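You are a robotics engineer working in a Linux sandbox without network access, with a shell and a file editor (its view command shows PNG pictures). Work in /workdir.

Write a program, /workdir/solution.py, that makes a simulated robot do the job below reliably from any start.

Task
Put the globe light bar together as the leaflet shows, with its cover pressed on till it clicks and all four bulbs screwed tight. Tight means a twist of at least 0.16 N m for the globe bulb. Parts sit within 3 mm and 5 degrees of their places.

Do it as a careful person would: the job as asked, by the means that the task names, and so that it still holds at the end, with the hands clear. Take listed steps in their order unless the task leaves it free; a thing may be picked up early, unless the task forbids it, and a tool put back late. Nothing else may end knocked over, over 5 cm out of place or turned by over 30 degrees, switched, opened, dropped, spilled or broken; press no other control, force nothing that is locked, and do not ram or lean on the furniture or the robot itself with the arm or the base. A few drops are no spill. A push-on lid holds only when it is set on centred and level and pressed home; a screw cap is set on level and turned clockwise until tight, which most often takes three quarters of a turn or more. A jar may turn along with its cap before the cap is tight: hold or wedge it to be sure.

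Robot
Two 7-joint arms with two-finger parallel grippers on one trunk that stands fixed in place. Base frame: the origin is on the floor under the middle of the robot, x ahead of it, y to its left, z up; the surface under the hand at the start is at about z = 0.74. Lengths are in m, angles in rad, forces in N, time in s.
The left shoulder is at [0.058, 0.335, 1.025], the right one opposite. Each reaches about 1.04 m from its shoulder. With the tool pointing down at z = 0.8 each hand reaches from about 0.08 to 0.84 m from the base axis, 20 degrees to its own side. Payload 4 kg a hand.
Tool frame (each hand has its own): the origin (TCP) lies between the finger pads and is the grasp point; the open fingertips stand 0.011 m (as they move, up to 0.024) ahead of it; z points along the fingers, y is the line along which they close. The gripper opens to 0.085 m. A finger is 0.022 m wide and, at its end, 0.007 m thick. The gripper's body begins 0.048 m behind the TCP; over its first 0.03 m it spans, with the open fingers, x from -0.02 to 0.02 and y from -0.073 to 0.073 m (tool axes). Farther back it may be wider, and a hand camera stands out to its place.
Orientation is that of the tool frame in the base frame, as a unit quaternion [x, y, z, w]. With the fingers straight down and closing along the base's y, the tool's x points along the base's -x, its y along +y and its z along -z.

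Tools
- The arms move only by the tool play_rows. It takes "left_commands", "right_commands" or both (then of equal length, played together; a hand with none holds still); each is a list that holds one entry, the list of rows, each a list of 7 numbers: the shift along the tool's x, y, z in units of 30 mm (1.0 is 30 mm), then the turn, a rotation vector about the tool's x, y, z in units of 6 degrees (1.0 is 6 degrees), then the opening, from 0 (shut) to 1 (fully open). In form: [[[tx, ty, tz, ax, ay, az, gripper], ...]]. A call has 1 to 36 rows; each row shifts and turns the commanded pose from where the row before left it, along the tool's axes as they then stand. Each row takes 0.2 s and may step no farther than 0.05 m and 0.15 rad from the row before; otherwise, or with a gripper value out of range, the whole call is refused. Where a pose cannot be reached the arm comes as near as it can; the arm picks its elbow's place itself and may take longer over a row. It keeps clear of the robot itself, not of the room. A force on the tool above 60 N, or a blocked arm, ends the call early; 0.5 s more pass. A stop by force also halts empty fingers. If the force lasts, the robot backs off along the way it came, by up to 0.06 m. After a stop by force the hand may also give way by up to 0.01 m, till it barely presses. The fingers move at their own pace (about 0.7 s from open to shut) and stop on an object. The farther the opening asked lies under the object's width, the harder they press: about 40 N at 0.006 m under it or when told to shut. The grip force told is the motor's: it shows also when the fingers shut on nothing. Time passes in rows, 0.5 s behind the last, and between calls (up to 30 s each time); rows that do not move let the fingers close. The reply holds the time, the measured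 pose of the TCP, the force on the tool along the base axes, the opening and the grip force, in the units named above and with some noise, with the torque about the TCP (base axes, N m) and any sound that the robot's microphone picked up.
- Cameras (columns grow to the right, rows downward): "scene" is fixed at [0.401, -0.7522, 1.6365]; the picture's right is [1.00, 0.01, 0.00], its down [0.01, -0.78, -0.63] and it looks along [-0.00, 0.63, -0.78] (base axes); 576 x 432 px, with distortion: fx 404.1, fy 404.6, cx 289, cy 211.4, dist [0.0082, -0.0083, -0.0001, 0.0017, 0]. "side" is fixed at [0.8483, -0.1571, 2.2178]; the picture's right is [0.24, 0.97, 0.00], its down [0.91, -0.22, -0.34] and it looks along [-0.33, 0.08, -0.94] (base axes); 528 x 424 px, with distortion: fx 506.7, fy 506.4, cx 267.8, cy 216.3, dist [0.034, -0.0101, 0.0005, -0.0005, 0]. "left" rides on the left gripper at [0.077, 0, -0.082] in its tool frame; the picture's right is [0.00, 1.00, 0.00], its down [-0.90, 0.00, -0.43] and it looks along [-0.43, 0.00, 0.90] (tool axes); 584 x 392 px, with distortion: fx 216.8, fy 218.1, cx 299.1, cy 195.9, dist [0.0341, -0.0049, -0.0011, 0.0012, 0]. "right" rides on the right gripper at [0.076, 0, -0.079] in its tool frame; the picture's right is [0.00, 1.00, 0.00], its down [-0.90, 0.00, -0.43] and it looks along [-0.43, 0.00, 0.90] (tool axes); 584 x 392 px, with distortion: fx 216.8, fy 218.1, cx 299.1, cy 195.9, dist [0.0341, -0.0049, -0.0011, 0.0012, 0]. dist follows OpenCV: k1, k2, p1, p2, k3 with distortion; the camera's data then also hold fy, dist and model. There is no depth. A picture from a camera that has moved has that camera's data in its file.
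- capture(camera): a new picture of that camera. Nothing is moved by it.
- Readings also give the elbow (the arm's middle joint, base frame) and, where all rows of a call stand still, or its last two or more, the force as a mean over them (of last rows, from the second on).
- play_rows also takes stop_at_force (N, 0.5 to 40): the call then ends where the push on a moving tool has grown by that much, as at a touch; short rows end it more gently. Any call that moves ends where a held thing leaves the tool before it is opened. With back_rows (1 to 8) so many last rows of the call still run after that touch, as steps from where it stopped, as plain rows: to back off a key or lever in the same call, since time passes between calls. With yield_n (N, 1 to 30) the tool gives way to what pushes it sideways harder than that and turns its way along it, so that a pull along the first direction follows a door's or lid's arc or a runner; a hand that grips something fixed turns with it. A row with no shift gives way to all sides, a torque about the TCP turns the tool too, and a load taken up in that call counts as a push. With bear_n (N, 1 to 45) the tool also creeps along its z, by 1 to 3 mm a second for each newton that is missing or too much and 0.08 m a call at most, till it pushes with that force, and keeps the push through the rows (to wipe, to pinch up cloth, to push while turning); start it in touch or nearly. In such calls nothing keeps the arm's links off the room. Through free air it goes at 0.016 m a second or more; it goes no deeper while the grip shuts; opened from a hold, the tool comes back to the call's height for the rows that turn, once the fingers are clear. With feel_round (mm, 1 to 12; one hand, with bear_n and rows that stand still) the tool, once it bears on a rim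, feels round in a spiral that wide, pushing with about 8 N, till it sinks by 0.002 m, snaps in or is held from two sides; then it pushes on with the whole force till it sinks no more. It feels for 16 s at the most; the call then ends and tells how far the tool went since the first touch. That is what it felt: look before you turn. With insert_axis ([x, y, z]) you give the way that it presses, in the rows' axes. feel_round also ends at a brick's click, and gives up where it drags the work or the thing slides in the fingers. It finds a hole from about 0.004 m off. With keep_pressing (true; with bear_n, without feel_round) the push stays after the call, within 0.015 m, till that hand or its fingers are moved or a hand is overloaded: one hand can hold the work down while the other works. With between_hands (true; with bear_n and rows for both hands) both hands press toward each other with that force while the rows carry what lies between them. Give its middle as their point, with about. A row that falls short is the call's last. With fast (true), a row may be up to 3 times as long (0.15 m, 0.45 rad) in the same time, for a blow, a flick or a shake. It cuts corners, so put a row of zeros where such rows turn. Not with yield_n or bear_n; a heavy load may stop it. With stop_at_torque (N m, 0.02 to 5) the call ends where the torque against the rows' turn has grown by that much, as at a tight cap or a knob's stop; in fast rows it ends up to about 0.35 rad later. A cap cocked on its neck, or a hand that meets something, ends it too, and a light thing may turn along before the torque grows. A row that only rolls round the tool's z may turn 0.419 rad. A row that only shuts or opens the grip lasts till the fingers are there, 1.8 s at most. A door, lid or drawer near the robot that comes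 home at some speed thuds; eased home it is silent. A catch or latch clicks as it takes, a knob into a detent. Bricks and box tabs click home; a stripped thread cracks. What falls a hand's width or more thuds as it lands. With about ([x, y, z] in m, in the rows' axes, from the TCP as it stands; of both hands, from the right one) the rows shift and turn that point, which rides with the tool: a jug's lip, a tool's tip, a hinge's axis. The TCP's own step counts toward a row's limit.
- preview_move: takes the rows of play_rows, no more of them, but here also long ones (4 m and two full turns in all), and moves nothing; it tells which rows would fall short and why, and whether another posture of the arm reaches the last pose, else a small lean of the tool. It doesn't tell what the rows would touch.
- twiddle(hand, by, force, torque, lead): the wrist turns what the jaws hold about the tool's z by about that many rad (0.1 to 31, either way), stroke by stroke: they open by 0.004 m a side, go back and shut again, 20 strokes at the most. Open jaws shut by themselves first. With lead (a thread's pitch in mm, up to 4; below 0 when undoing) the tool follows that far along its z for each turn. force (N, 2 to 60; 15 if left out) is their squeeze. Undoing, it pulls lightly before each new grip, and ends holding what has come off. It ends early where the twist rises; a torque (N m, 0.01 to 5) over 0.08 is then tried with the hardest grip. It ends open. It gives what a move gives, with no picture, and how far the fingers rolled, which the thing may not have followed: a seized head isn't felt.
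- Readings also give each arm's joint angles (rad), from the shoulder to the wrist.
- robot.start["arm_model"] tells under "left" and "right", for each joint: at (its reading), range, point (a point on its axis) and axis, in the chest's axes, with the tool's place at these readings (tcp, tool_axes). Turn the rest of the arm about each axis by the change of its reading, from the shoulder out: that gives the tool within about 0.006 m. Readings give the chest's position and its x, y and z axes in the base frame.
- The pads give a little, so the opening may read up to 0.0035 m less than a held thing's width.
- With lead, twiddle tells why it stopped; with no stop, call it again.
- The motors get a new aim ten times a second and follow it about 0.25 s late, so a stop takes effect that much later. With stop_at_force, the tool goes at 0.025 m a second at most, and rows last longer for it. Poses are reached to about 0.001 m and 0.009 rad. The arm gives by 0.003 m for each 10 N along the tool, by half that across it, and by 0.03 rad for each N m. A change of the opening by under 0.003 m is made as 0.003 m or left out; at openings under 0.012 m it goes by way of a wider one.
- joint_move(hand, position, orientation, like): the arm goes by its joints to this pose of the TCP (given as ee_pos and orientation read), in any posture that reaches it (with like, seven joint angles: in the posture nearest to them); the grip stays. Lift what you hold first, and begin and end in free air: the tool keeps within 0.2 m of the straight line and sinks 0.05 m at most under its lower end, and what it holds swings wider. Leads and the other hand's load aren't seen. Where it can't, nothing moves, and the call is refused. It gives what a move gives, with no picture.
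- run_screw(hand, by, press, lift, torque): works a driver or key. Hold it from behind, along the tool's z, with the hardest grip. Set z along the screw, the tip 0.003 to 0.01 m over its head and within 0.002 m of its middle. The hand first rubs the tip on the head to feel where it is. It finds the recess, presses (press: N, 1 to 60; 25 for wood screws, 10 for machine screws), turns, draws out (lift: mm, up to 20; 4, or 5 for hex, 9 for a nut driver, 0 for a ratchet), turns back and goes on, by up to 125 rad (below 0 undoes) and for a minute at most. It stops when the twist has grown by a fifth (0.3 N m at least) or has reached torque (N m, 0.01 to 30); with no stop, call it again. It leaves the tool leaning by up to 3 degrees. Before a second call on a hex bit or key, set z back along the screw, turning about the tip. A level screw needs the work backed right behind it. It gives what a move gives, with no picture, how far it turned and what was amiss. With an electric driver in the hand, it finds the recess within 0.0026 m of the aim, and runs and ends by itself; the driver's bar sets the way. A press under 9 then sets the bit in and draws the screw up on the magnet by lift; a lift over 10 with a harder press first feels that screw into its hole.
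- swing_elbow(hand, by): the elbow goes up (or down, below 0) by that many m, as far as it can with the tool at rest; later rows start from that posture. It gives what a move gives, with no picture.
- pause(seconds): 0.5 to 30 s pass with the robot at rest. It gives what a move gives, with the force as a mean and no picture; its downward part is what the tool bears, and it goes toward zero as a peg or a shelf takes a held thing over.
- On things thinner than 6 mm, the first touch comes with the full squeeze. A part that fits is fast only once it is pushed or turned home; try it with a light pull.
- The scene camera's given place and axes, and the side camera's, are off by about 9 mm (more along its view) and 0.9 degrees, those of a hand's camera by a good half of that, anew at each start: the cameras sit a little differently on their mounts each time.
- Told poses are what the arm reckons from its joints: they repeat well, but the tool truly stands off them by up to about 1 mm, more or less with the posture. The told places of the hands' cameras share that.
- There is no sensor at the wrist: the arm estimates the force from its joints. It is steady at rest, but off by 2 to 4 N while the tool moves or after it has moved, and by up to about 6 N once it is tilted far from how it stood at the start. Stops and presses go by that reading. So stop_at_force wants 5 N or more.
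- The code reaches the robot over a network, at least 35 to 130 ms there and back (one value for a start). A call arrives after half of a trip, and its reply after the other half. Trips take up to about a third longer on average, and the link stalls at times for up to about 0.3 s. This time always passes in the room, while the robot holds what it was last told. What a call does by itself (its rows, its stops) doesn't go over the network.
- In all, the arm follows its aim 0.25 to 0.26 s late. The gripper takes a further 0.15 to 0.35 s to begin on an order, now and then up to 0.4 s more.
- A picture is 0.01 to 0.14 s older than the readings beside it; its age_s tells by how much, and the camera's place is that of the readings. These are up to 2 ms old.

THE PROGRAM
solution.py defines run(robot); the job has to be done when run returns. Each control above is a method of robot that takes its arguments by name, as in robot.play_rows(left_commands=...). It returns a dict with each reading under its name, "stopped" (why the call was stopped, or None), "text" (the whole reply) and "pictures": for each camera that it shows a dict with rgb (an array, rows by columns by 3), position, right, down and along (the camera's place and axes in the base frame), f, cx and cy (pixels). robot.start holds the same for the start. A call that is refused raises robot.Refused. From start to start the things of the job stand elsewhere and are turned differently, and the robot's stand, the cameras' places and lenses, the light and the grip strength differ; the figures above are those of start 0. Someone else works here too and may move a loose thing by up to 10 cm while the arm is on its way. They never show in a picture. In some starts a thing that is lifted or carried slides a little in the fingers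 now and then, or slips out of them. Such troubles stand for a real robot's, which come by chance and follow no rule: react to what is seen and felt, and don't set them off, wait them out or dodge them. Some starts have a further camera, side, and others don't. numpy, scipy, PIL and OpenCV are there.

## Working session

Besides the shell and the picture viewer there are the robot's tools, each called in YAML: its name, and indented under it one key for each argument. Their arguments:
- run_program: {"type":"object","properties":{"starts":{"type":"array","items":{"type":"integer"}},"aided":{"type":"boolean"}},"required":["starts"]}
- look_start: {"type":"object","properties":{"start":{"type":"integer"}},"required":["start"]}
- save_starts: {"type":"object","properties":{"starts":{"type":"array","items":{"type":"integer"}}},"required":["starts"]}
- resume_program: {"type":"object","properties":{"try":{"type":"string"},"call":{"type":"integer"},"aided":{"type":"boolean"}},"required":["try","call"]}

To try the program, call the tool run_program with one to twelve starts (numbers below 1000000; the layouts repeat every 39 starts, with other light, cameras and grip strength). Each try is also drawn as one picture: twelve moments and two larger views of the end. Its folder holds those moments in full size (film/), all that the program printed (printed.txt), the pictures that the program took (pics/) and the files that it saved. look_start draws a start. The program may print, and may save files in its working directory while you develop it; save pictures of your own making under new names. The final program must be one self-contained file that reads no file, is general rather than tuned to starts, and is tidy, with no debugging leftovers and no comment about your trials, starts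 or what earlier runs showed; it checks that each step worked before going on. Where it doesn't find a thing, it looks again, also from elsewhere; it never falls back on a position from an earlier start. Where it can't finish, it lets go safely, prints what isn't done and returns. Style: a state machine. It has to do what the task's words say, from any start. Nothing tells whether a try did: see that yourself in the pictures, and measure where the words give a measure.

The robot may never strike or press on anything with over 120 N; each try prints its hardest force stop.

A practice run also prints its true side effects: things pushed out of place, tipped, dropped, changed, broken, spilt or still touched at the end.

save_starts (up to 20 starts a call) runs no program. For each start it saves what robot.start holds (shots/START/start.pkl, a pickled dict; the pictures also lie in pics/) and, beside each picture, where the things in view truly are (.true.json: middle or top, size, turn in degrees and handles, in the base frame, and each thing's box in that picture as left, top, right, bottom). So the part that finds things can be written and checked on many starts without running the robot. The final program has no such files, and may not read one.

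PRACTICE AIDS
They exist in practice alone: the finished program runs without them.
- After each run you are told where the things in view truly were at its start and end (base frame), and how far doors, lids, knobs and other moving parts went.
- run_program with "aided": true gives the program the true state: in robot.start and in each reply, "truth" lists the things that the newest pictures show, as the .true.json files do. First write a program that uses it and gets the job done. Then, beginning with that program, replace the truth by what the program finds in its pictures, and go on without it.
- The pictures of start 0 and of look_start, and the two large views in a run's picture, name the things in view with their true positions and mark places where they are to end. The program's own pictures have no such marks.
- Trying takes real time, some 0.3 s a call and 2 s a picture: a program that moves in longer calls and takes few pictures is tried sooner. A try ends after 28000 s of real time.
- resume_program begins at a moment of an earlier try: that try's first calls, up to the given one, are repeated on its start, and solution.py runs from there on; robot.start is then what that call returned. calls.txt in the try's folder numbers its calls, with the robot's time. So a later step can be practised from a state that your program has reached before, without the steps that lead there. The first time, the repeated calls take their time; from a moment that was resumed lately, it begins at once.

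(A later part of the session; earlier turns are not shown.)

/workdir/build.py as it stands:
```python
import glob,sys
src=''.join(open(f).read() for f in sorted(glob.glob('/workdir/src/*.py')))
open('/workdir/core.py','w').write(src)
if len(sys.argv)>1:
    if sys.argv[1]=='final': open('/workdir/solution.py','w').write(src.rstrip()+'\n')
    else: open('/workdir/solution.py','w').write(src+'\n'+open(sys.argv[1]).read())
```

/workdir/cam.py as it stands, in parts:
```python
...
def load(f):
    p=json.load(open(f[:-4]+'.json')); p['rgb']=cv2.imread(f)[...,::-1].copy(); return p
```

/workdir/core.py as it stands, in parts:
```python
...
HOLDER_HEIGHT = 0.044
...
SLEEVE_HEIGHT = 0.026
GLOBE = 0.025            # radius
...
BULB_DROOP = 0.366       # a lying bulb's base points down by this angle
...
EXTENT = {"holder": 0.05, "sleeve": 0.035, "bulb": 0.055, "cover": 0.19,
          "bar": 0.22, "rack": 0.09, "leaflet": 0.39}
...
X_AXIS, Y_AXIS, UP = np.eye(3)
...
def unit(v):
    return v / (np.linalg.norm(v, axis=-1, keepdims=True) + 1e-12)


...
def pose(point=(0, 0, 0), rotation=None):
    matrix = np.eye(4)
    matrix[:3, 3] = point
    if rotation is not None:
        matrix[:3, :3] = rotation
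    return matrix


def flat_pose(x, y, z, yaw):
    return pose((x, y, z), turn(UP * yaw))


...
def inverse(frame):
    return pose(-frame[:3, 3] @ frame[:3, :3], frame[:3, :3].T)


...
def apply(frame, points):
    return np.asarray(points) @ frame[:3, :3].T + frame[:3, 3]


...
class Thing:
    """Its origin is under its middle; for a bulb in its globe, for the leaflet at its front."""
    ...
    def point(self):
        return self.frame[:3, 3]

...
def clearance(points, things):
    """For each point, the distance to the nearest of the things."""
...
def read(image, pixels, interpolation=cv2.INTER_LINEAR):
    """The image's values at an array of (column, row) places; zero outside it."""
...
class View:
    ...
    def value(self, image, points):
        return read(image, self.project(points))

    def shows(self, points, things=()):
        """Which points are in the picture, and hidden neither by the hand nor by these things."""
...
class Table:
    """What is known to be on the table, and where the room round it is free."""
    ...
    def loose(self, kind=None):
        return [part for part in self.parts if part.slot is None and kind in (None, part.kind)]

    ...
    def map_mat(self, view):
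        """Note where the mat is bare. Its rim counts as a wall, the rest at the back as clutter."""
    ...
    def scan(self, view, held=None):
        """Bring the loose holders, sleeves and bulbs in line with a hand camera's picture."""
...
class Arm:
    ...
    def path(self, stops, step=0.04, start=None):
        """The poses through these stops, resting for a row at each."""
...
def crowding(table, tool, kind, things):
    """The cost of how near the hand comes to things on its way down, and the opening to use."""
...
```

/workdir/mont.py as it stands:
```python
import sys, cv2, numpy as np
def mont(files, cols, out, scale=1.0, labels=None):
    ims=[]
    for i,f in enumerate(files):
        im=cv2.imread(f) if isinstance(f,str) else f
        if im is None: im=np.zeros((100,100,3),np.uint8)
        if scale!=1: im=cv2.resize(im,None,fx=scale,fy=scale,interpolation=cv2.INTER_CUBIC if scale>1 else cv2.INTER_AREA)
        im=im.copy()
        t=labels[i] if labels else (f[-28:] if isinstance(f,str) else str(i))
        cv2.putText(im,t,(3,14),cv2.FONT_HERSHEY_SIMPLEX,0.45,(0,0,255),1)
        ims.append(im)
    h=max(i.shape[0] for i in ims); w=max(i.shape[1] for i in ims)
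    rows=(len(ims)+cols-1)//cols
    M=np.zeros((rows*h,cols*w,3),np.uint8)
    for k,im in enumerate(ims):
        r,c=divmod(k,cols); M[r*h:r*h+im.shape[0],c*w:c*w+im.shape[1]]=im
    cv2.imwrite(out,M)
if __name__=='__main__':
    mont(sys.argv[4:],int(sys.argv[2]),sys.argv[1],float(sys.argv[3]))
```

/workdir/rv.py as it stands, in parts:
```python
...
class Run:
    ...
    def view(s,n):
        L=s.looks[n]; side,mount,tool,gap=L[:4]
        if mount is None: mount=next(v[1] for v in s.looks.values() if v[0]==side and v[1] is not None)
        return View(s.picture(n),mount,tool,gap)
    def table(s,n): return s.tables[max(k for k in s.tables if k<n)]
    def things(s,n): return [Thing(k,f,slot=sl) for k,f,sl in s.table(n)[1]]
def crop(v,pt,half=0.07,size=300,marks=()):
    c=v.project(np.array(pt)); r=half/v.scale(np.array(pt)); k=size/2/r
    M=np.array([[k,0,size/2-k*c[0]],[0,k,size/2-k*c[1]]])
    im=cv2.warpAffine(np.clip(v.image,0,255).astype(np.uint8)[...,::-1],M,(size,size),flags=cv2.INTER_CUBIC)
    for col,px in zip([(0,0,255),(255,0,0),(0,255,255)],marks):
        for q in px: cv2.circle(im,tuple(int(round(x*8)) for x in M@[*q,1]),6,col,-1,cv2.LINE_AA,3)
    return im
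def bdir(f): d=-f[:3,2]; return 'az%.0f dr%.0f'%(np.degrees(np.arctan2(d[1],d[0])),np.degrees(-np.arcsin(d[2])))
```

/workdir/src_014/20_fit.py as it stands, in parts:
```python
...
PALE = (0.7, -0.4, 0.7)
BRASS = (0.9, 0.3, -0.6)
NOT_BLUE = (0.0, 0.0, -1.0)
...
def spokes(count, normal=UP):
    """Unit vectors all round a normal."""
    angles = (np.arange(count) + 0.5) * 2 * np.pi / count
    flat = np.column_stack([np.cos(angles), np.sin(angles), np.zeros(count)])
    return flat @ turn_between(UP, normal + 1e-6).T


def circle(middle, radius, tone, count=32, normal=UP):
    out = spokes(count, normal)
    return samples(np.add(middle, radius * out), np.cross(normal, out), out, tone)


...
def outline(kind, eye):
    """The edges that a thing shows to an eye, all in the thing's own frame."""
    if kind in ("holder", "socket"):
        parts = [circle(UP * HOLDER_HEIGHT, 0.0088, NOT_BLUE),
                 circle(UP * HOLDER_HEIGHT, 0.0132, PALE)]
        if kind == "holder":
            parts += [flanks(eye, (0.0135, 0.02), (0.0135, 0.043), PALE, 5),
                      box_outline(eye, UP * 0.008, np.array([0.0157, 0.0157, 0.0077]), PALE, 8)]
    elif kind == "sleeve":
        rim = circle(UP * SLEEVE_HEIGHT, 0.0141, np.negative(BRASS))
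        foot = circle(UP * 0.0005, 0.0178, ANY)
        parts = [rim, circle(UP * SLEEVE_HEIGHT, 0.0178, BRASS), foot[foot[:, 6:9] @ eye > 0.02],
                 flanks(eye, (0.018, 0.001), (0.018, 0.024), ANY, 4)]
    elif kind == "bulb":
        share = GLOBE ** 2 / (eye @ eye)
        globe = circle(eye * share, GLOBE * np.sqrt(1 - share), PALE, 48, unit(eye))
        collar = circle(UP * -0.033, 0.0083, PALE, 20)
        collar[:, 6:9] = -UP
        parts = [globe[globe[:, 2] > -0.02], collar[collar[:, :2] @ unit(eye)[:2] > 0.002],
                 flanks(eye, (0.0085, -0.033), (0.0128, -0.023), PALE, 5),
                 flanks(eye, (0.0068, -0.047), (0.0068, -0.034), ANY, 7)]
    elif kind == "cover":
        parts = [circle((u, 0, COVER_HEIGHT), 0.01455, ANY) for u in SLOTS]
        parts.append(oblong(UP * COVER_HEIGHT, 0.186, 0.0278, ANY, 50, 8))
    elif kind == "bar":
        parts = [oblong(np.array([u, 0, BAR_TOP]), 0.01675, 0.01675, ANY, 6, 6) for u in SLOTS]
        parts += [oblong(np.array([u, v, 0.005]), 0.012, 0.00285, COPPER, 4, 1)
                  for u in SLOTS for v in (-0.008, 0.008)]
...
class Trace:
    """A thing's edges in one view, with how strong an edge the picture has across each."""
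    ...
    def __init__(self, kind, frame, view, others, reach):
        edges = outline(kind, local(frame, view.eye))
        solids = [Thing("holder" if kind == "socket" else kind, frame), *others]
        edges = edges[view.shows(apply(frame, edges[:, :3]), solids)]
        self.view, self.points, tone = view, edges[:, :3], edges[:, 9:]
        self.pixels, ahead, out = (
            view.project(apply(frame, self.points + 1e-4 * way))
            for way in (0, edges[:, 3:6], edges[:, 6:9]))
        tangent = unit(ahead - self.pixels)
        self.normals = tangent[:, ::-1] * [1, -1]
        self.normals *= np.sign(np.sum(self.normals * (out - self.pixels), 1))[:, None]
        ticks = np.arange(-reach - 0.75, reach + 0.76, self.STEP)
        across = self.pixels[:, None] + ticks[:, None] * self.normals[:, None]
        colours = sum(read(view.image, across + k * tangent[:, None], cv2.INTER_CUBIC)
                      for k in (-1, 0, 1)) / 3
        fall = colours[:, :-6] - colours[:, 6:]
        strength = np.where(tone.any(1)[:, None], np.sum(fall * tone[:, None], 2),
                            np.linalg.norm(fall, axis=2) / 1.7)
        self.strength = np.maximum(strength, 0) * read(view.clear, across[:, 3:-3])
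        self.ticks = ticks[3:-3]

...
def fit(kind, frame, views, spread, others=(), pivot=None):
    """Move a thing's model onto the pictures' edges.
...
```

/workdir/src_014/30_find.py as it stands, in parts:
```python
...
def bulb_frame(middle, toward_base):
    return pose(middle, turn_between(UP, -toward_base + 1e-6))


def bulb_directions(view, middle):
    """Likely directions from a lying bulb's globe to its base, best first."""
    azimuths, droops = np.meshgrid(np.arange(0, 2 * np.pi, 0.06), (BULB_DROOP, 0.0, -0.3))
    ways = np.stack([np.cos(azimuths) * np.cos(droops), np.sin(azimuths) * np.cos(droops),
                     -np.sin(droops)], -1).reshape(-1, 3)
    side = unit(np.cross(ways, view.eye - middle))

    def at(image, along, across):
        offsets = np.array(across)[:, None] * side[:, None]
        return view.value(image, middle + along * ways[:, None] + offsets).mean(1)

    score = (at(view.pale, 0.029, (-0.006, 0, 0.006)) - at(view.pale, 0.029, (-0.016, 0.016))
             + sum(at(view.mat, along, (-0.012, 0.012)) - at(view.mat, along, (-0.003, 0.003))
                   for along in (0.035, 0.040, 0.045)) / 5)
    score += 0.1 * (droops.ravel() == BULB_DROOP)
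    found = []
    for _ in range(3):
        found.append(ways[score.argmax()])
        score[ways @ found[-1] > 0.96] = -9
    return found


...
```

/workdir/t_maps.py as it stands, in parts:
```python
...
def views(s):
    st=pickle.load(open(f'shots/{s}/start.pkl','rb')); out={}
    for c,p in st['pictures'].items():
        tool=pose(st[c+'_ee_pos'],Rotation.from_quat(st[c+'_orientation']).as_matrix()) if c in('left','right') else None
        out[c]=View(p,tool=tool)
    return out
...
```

View /workdir/v/m2.png

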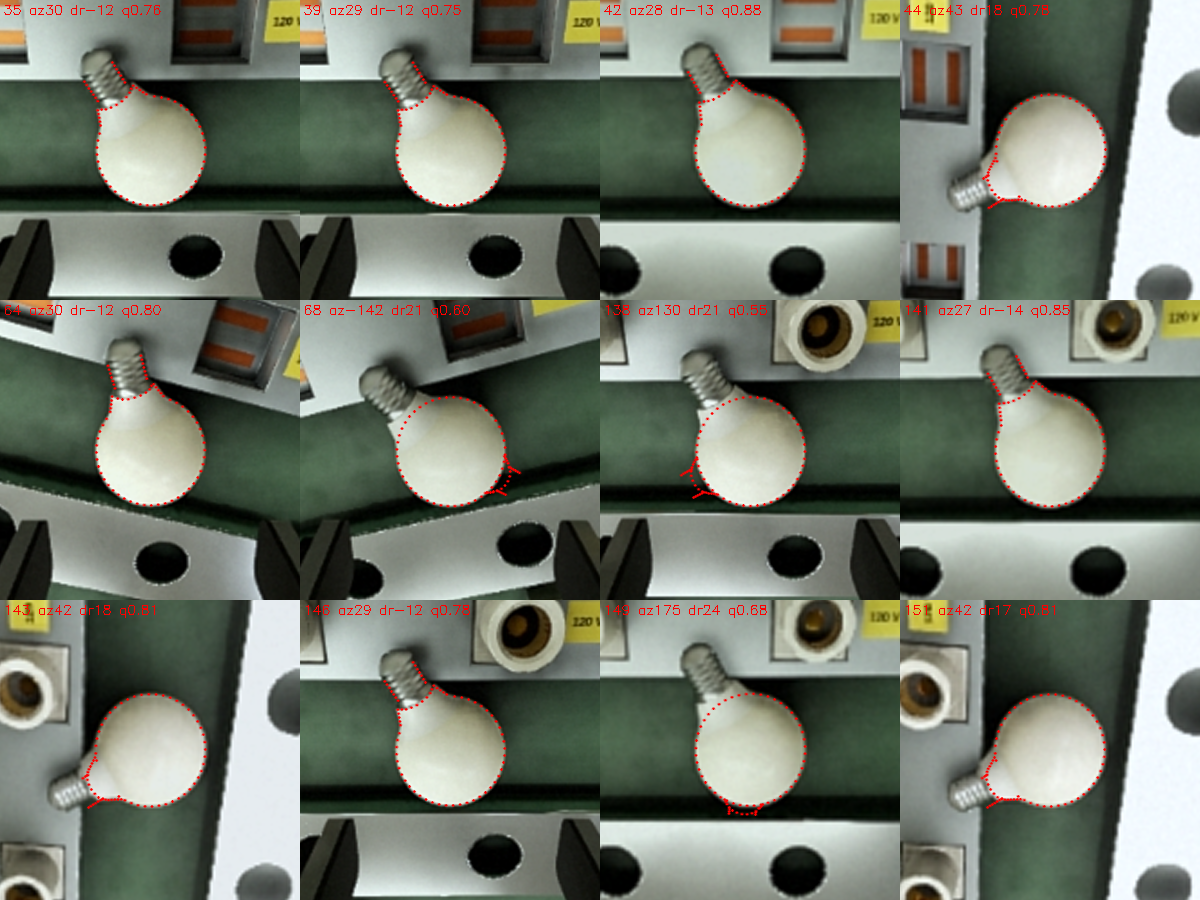

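```bash
cd /workdir && cat > t_bulb.py <<'E'
from rv import *
import time
def cases(runs):
    out=[]
    for d in runs:
        r=Run(d)
        picks=[(k,t[2][1]) for k,t in r.tables.items() if t[0]=='carry' and t[2][0]=='bulb']
        if d=='015_start5':
            a,dr=np.radians(28),np.radians(-11); picks.append((200,bulb_frame(np.array([.633,.073,.765]),np.array([np.cos(a)*np.cos(dr),np.sin(a)*np.cos(dr),-np.sin(dr)]))))
        for k,f in picks:
            for n in r.looks:
                if n>=k or n<33: continue
                th=r.things(n); mine=[t for t in th if t.kind=='bulb' and np.linalg.norm(t.point-f[:3,3])<0.008]
                if not mine or r.table(n)[0] in('carry','insert','put_down'): continue
                tool=r.looks[n][2]
                if np.linalg.norm(tool[:3,3]-f[:3,3])>0.24: continue
                v=r.view(n); others=[t for t in th if t not in mine]
                if v.shows(f[:3,3]+0.02*spokes(4),others).all(): out.append((d,n,f,others))
    return out
if __name__=='__main__':
    import os
    if not os.path.exists('v/bcases.pkl'): pickle.dump(cases(['014_start1','015_start2','015_start3','015_start5','015_start7']),open('v/bcases.pkl','wb'))
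    C=pickle.load(open('v/bcases.pkl','rb')); R={}; bad=[];ims=[];lab=[];t0=time.time()
    for d,n,f,others in C:
        r=R.setdefault(d,None) or Run(d); R[d]=r; v=r.view(n)
        m=measure('bulb',f[:3,3]+(.0007,-.0007,0),[v],others)
        e=np.degrees(np.arccos(np.clip(m.frame[:3,2]@f[:3,2],-1,1)))
        if e>12:
            ims.append(crop(v,f[:3,3],0.06,200,marks=[Trace('bulb',m.frame,v,others,3).pixels])); lab.append('%s %d e%.0f q%.2f'%(d[-1],n,e,m.quality))
    print(len(C),'bad',len(ims),'t',(time.time()-t0)/len(C))
    if ims: mont(ims[:30],6,'v/m2.png',1,lab)
E
python3 t_bulb.py
python3 - <<'E'
import re
p='/workdir/src/30_find.py'; s=open(p).read()
a=s.index('def bulb_directions'); 
s=s[:a]+'''def bulb_directions(view, middle, others):
    """Likely directions from a lying bulb's globe to its base, best first."""
    azimuths, droops = np.meshgrid(np.arange(0, 2 * np.pi, 0.05), np.arange(BULB_DROOP, -0.5, -0.06))
    ways = np.stack([np.cos(azimuths) * np.cos(droops), np.sin(azimuths) * np.cos(droops),
                     -np.sin(droops)], -1)
    along = np.array([0.024, 0.027, 0.030, 0.036, 0.040, 0.044, 0.047])[:, None]
    radius = np.interp(along, (0.023, 0.033, 0.034), (0.0128, 0.0085, 0.0068))
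    axis = middle + along * ways[..., None, :]
    free = (clearance(axis, others) > radius[:, 0] - 0.0025).all(-1)
    resting = free & (free.cumsum(0) == 1)
    ways, axis, resting = ways[free], axis[free], resting[free]
    side = unit(np.cross(ways, view.eye - middle))[:, None]

    def edge(points, across):
        step = view.value(view.image, points + 0.0012 * across) - view.value(view.image, points - 0.0012 * across)
        strength = np.linalg.norm(step, axis=-1) * view.value(view.clear, points)
        return (strength / (strength + 40)).mean(-1)

    collar = (middle + 0.033 * ways + 0.008 * np.cross(side[:, 0], ways))[:, None]
    score = (edge(axis + radius * side, side) + edge(axis - radius * side, side)
             + 0.5 * edge(collar + np.array([[-0.003], [0], [0.003]]) * side, ways[:, None])
             + np.minimum(view.value(view.pale, axis[:, 1:3]), 0.6).mean(-1)
             - view.value(view.mat, axis).mean(-1) + 0.15 * resting)
    found = []
    while len(found) < 3 and score.max(initial=-9) > -9:
        found.append(ways[score.argmax()])
        score[ways @ found[-1] > 0.96] = -9
    return found or [UP]


def measure(kind, origin, views, others):
    """Fit a part that stands, or a bulb that lies, near this origin."""
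    if kind == "holder":
        fits = [fit(kind, flat_pose(*origin, yaw), views, (0.002, 0.002, 0, 0, 0, 0.15), others)
                for yaw in np.arange(4) * np.pi / 8]
    elif kind == "sleeve":
        fits = [fit(kind, pose(origin), views, (0.002, 0.002, 0, 0, 0, 0), others)]
    else:
        globe = fit("globe", pose(origin), views, (0.002, 0.002, 0, 0, 0, 0), others).frame[:3, 3]
        fits = []
        for way in bulb_directions(views[-1], globe, others):
            propped = -way[2] < np.sin(BULB_DROOP) - 0.01
            fits.append(fit(kind, bulb_frame(globe, way), views, (0.0005, 0.0005, 0, 0, 0.05 * propped, 0.05),
                            others, flat_pose(*globe, np.arctan2(way[1], way[0]))))
    return max(fits, key=lambda found: found.evidence)


'''
open(p,'w').write(s)
p='/workdir/src/20_fit.py'; s=open(p).read()
s=s.replace('''    elif kind == "bulb":
        share = GLOBE ** 2 / (eye @ eye)
        globe = circle(eye * share, GLOBE * np.sqrt(1 - share), PALE, 48, unit(eye))
        collar = circle(UP * -0.033, 0.0083, PALE, 20)
        collar[:, 6:9] = -UP
        parts = [globe[globe[:, 2] > -0.02], collar[collar[:, :2] @ unit(eye)[:2] > 0.002],
''','''    elif kind == "globe":
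        share = GLOBE ** 2 / (eye @ eye)
        parts = [circle(eye * share, GLOBE * np.sqrt(1 - share), PALE, 48, unit(eye))]
    elif kind == "bulb":
        globe, collar = outline("globe", eye), circle(UP * -0.033, 0.0083, PALE, 20)
        collar[:, 6:9] = -UP
        parts = [globe[globe[:, 2] > -0.02], collar[collar[:, :2] @ unit(eye)[:2] > 0.002],
''')
s=s.replace('''        solids = [Thing("holder" if kind == "socket" else kind, frame), *others]
''','''        solids = [Thing(kind, frame), *others] if kind in EXTENT else others
''')
open(p,'w').write(s)
E
python3 build.py; python3 t_bulb.py
```

```text
Traceback (most recent call last):
  File "/workdir/t_bulb.py", line 22, in <module>
    if not os.path.exists('v/bcases.pkl'): pickle.dump(cases(['014_start1','015_start2','015_start3','015_start5','015_start7']),open('v/bcases.pkl','wb'))
                                                       ~~~~~^^^^^^^^^^^^^^^^^^^^^^^^^^^^^^^^^^^^^^^^^^^^^^^^^^^^^^^^^^^^^^^^^^^^
  File "/workdir/t_bulb.py", line 6, in cases
    r=Run(d)
  File "/workdir/rv.py", line 8, in __init__
    st=pickle.load(open(s.d+'/state.pkl','rb')); s.looks,s.tables=st[:2]; s.extra=st[2] if len(st)>2 else {}
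                   ~~~~^^^^^^^^^^^^^^^^^^^^^^^
FileNotFoundError: [Errno 2] No such file or directory: 'runs/014_start1/state.pkl'
Traceback (most recent call last):
  File "/workdir/t_bulb.py", line 22, in <module>
    if not os.path.exists('v/bcases.pkl'): pickle.dump(cases(['014_start1','015_start2','015_start3','015_start5','015_start7']),open('v/bcases.pkl','wb'))
                                                       ~~~~~^^^^^^^^^^^^^^^^^^^^^^^^^^^^^^^^^^^^^^^^^^^^^^^^^^^^^^^^^^^^^^^^^^^^
  File "/workdir/t_bulb.py", line 6, in cases
    r=Run(d)
  File "/workdir/rv.py", line 8, in __init__
    st=pickle.load(open(s.d+'/state.pkl','rb')); s.looks,s.tables=st[:2]; s.extra=st[2] if len(st)>2 else {}
                   ~~~~^^^^^^^^^^^^^^^^^^^^^^^
FileNotFoundError: [Errno 2] No such file or directory: 'runs/014_start1/state.pkl'
```

```bash
cd /workdir && rm -f v/bcases.pkl; sed -i "s/'014_start1',//" t_bulb.py; python3 t_bulb.py
```

```text
88 bad 14 t 0.08526238257234747
```

View /workdir/v/m2.png

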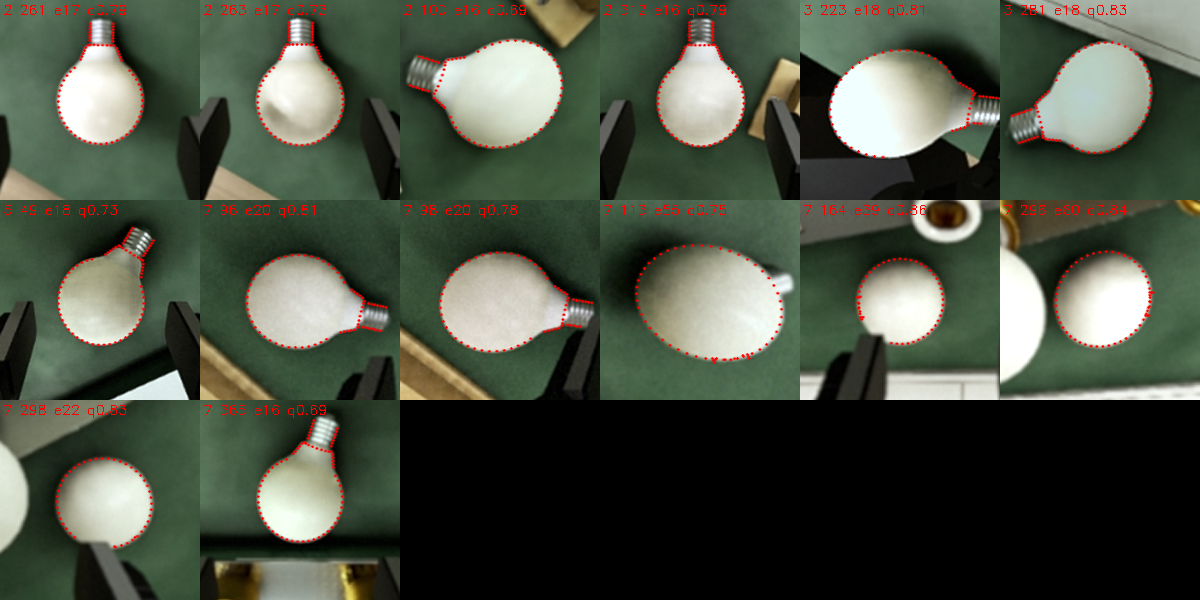

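```bash
cd /workdir && python3 - <<'E'
p='/workdir/src/30_find.py'; s=open(p).read()
s=s.replace('''np.arange(BULB_DROOP, -0.5, -0.06))''','''np.arange(BULB_DROOP, -0.7, -0.04))''')
s=s.replace('''    free = (clearance(axis, others) > radius[:, 0] - 0.0025).all(-1)
    resting = free & (free.cumsum(0) == 1)
    ways, axis, resting = ways[free], axis[free], resting[free]
''','''    free = (clearance(axis, others) > radius[:, 0] - 0.0015).all(-1)
    resting = free & (free.cumsum(0) == 1)
    ways, axis = ways[resting], axis[resting]
''')
s=s.replace(''' + 0.15 * resting)''',''')''')
s=s.replace('''"""Likely directions from a lying bulb's globe to its base, best first."""''','''"""Likely directions from a bulb's globe to its base, which rests on the table or on a thing."""''')
open(p,'w').write(s)
E
python3 build.py; python3 t_bulb.py
```

```text
88 bad 4 t 0.09248200058937073
```

```bash
cd /workdir && cat > t_geo.py <<'E'
from rv import *
kind=sys.argv[1]
ims=[];lab=[]
for d in ['015_start2','015_start3','015_start5','015_start7']:
    r=Run(d); k=0
    for n in r.looks:
        st,th,pl=r.table(n)
        if st=='carry' and pl[0]==kind and k<2:
            k+=1
            v=r.view(n); f=r.looks[n][2]@inverse(pl[2])
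            f=fit(kind,f,[v],(0.001,0.0007,0.0004,0.004,0.008,0.03*(kind=='holder')),pivot=r.looks[n][2]).frame
            top=apply(f,UP*(0.044 if kind=='holder' else 0.026))
            ims.append(crop(v,top,0.02,300,marks=[Trace(kind,f,v,[],3).pixels])); lab.append('%s %d'%(d[-1],n))
mont(ims,4,'v/m2.png',1,lab)
E
python3 t_geo.py holder; cp v/m2.png v/a.png; python3 t_geo.py sleeve; python3 mont.py v/m2.png 1 1 v/a.png v/m2.png
```

```text
(no output)
```

View /workdir/v/m2.png

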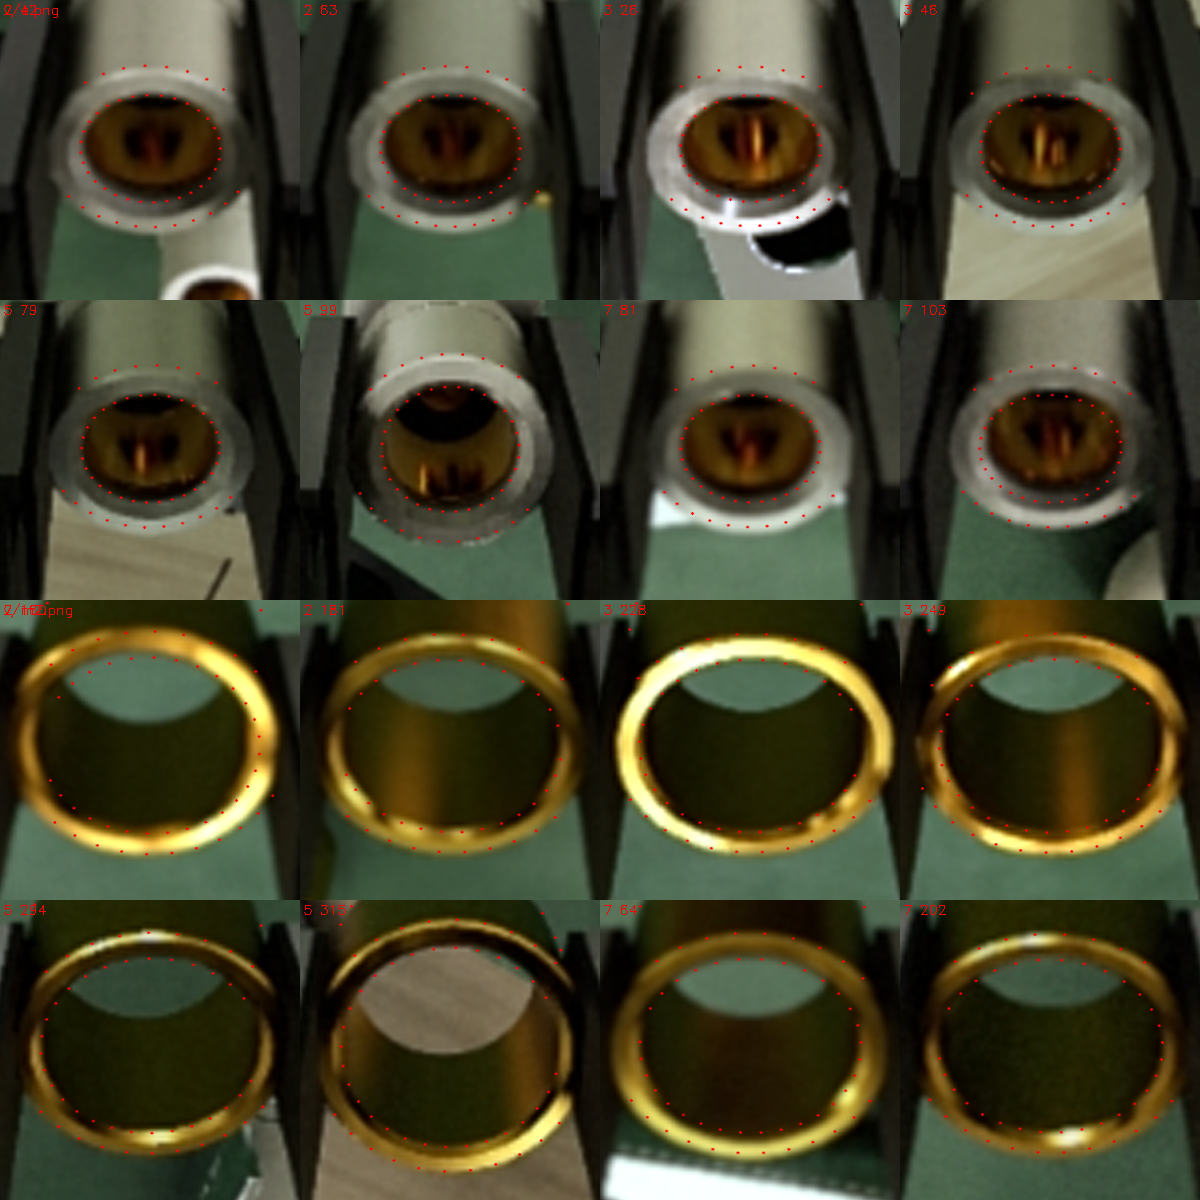

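```bash
cd /workdir && cat > t_geo2.py <<'E'
from rv import *
kind=sys.argv[1]; H=0.044 if kind=='holder' else 0.026
S=[]
for d in ['015_start2','015_start3','015_start5','015_start7']:
    r=Run(d)
    for n in r.looks:
        st,th,pl=r.table(n)
        if pl and pl[0]==kind and st in('carry','reach'):
            v=r.view(n)
            if st=='carry': f=r.looks[n][2]@inverse(pl[2])
            else:
                nx=[t for k,t in r.tables.items() if k>=n][0]
                if nx[0]!='grip': continue
                f=nx[2][1]
            S.append((v,f,st))
print(len(S))
orig=core.outline
def ev(ri,zi,ro,zo):
    def o(k,eye):
        e=orig(k,eye)
        for sl,rr,zz in ((slice(0,32),ri,zi),(slice(32,64),ro,zo)):
            e[sl,:2]=unit(e[sl,:2])*rr; e[sl,2]=H-zz
        return e
    core.outline=o
    q=[];dz=[]
    for v,f,st in S:
        a=fit(kind,f,[v],(.001,.001,0,0,0,.03*(kind=='holder'))); b=fit(kind,a.frame,[v],(.002,.002,.002,0,0,.03*(kind=='holder')))
        q.append(a.quality); dz.append((b.frame-a.frame)[2,3]*1000)
    return np.mean(q),np.mean(dz),np.std(dz)
P=[.0088,0,.0132,0] if kind=='holder' else [.0141,0,.0178,0]
best=ev(*P); print(P,np.round(best,3))
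for it in range(2):
  for i,step in ((1,.0004),(0,.0002),(3,.0003),(2,.00015)):
    for sg in (1,-1):
        moved=False
        while True:
            Q=list(P); Q[i]+=sg*step; e=ev(*Q)
            if e[0]>best[0]+0.0005: P,best,moved=Q,e,True
            else: break
        if moved: break
  print(np.round(P,5),np.round(best,3))
E
(timeout 560 python3 t_geo2.py holder > v/h.txt &  timeout 560 python3 t_geo2.py sleeve > v/s.txt; wait); cat v/h.txt v/s.txt
```

```text
51
[0.0088, 0, 0.0132, 0] [ 0.667 -0.305  0.596]
[ 0.0088  0.0012  0.0135 -0.0003] [ 0.773 -0.131  0.386]
[0.0088 0.0012 0.0135 0.    ] [0.774 0.005 0.363]
51
[0.0141, 0, 0.0178, 0] [ 0.696 -0.219  0.263]
[0.0141  0.0008  0.01795 0.     ] [ 0.728 -0.191  0.309]
[0.0141  0.0008  0.01795 0.0003 ] [ 0.732 -0.129  0.325]
```

```bash
cd /workdir && python3 - <<'E'
p='/workdir/src/20_fit.py'; s=open(p).read()
s=s.replace('''circle(UP * HOLDER_HEIGHT, 0.0088, NOT_BLUE),
                 circle(UP * HOLDER_HEIGHT, 0.0132, PALE)]''','''circle(UP * (HOLDER_HEIGHT - 0.0012), 0.0088, NOT_BLUE),
                 circle(UP * HOLDER_HEIGHT, 0.0135, PALE)]''')
s=s.replace('''circle(UP * SLEEVE_HEIGHT, 0.0141, np.negative(BRASS))''','''circle(UP * (SLEEVE_HEIGHT - 0.0008), 0.0141, np.negative(BRASS))''')
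s=s.replace('''circle(UP * SLEEVE_HEIGHT, 0.0178, BRASS)''','''circle(UP * (SLEEVE_HEIGHT - 0.0003), 0.018, BRASS)''')
open(p,'w').write(s)
E
python3 build.py; awk '/== reach #364/,/== reach #376/' runs/015_start3/log.txt | cut -c1-140; python3 - <<'E'
from rv import *
r=Run('015_start3')
th=r.things(365)
T=Table(th[0].frame,th[1].frame); T.parts=th[4:]
for n in r.looks:
    if n<370 and (n<17 or n>300): T.map_mat(r.view(n))
for k in (364,368,372):
    st,th,pl=r.tables[k]; tool=pl[1]@pl[2]
    T.parts=r.things(k+1)[4:]; part=[p for p in T.parts if np.linalg.norm(p.point-pl[1][:3,3])<.005][0]
    print(k,bdir(pl[1]),crowding(T,tool,'bulb',T.things(part)))
    n=min(x for x in r.looks if x>k); T.scan(r.view(n)); print('   ',bdir(part.frame),crowding(T,tool,'bulb',T.things(part)),[(p.kind,p.point.round(3)) for p in T.loose()])
E
```

```text
== reach #364 real 747 right bulb 427.2 -631.5 765.0 y-8.4 t69.0 slot None cost 4.3 goal 264.1 -656.2 765.0 y36.6 t69.0
   #365 r play18 t697 2.7s 434.6 -634.2 857.7 f15 t29 F [-2.6, 2.9, 1.0] gap 62.6 J [0.087, 1.607, 0.864]  
   #366 capture right
   #367 r play2 t699 0.8s 433.2 -634.5 857.7 f15 t29 F [-1.7, 3.1, 1.0] gap 62.6 J [0.089, 1.604, 0.867]  
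== choose #367 real 751
   loose: b 427 -631; b 713 -113
   #368 preview 0.2s every row is in reach
== reach #368 real 752 right bulb 426.8 -631.3 765.0 y-8.4 t69.0 slot None cost 1.8 goal 264.1 -656.2 765.0 y81.6 t69.0
   #369 r play14 t702 2.2s 427.0 -632.7 851.7 f-60 t14 F [-1.7, 2.1, 2.0] gap 62.6 J [-0.284, 1.216, -0.087]  
   #370 capture right
   #371 r play2 t704 0.8s 427.7 -632.0 851.9 f-60 t14 F [-0.9, 2.9, 1.7] gap 62.6 J [-0.29, 1.216, -0.089]  
== choose #371 real 756
   loose: b 427 -631; b 713 -113
   #372 preview 0.6s every row is in reach
== reach #372 real 757 right bulb 427.1 -630.8 765.0 y-8.4 t69.0 slot None cost 4.4 goal 264.1 -656.2 765.0 y36.6 t69.0
   #373 r play14 t708 2.1s 433.5 -633.9 857.0 f15 t29 F [-2.1, 1.7, 0.4] gap 62.6 J [0.096, 1.597, 0.866]  
   #374 capture right
   #375 r play2 t709 0.8s 433.4 -634.0 857.2 f15 t29 F [-2.1, 1.7, 0.4] gap 62.6 J [0.096, 1.597, 0.866]  
== choose #375 real 761
   loose: b 427 -631; b 713 -113
   #376 preview 0.3s every row is in reach
== reach #376 real 761 right bulb 426.7 -631.3 765.0 y-9.6 t69.0 slot None cost 2.2 goal 264.1 -656.2 765.0 y57.9 t69.0
364 az-162 dr21 (np.float64(1.1526325270773439), 0.062)
    az149 dr17 (np.float64(1.1526325270773439), 0.062) [('bulb', array([ 0.427, -0.631,  0.765])), ('bulb', array([ 0.713, -0.113,  0.765]))]
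368 az148 dr21 (np.float64(0.6048659574800401), 0.062)
    az-164 dr21 (np.float64(0.6048659574800401), 0.062) [('bulb', array([ 0.427, -0.631,  0.765])), ('bulb', array([ 0.713, -0.113,  0.765]))]
372 az-165 dr21 (np.float64(1.3038885023721571), 0.062)
    az149 dr17 (np.float64(1.3038885023721571), 0.062) [('bulb', array([ 0.427, -0.631,  0.765])), ('bulb', array([ 0.713, -0.113,  0.765]))]
```

```bash
cd /workdir && python3 - <<'E'
from rv import *
r=Run('015_start3'); p=np.array([.427,-.6313,.765]); ims=[];lab=[]
for n in r.looks:
    if np.linalg.norm(r.looks[n][2][:3,3]-p)<0.25:
        v=r.view(n); th=[t for t in r.things(n) if np.linalg.norm(t.point-p)>0.02]
        if v.shows(p[None],th)[0] and (n<380 or n>470):
            m=measure('bulb',p,[v],th)
            ims.append(crop(v,p,0.07,200,marks=[Trace('bulb',m.frame,v,th,3).pixels])); lab.append('%d %s q%.2f'%(n,bdir(m.frame),m.quality))
mont(ims[:24],6,'v/m2.png',1,lab)
E
```

```text
(no output)
```

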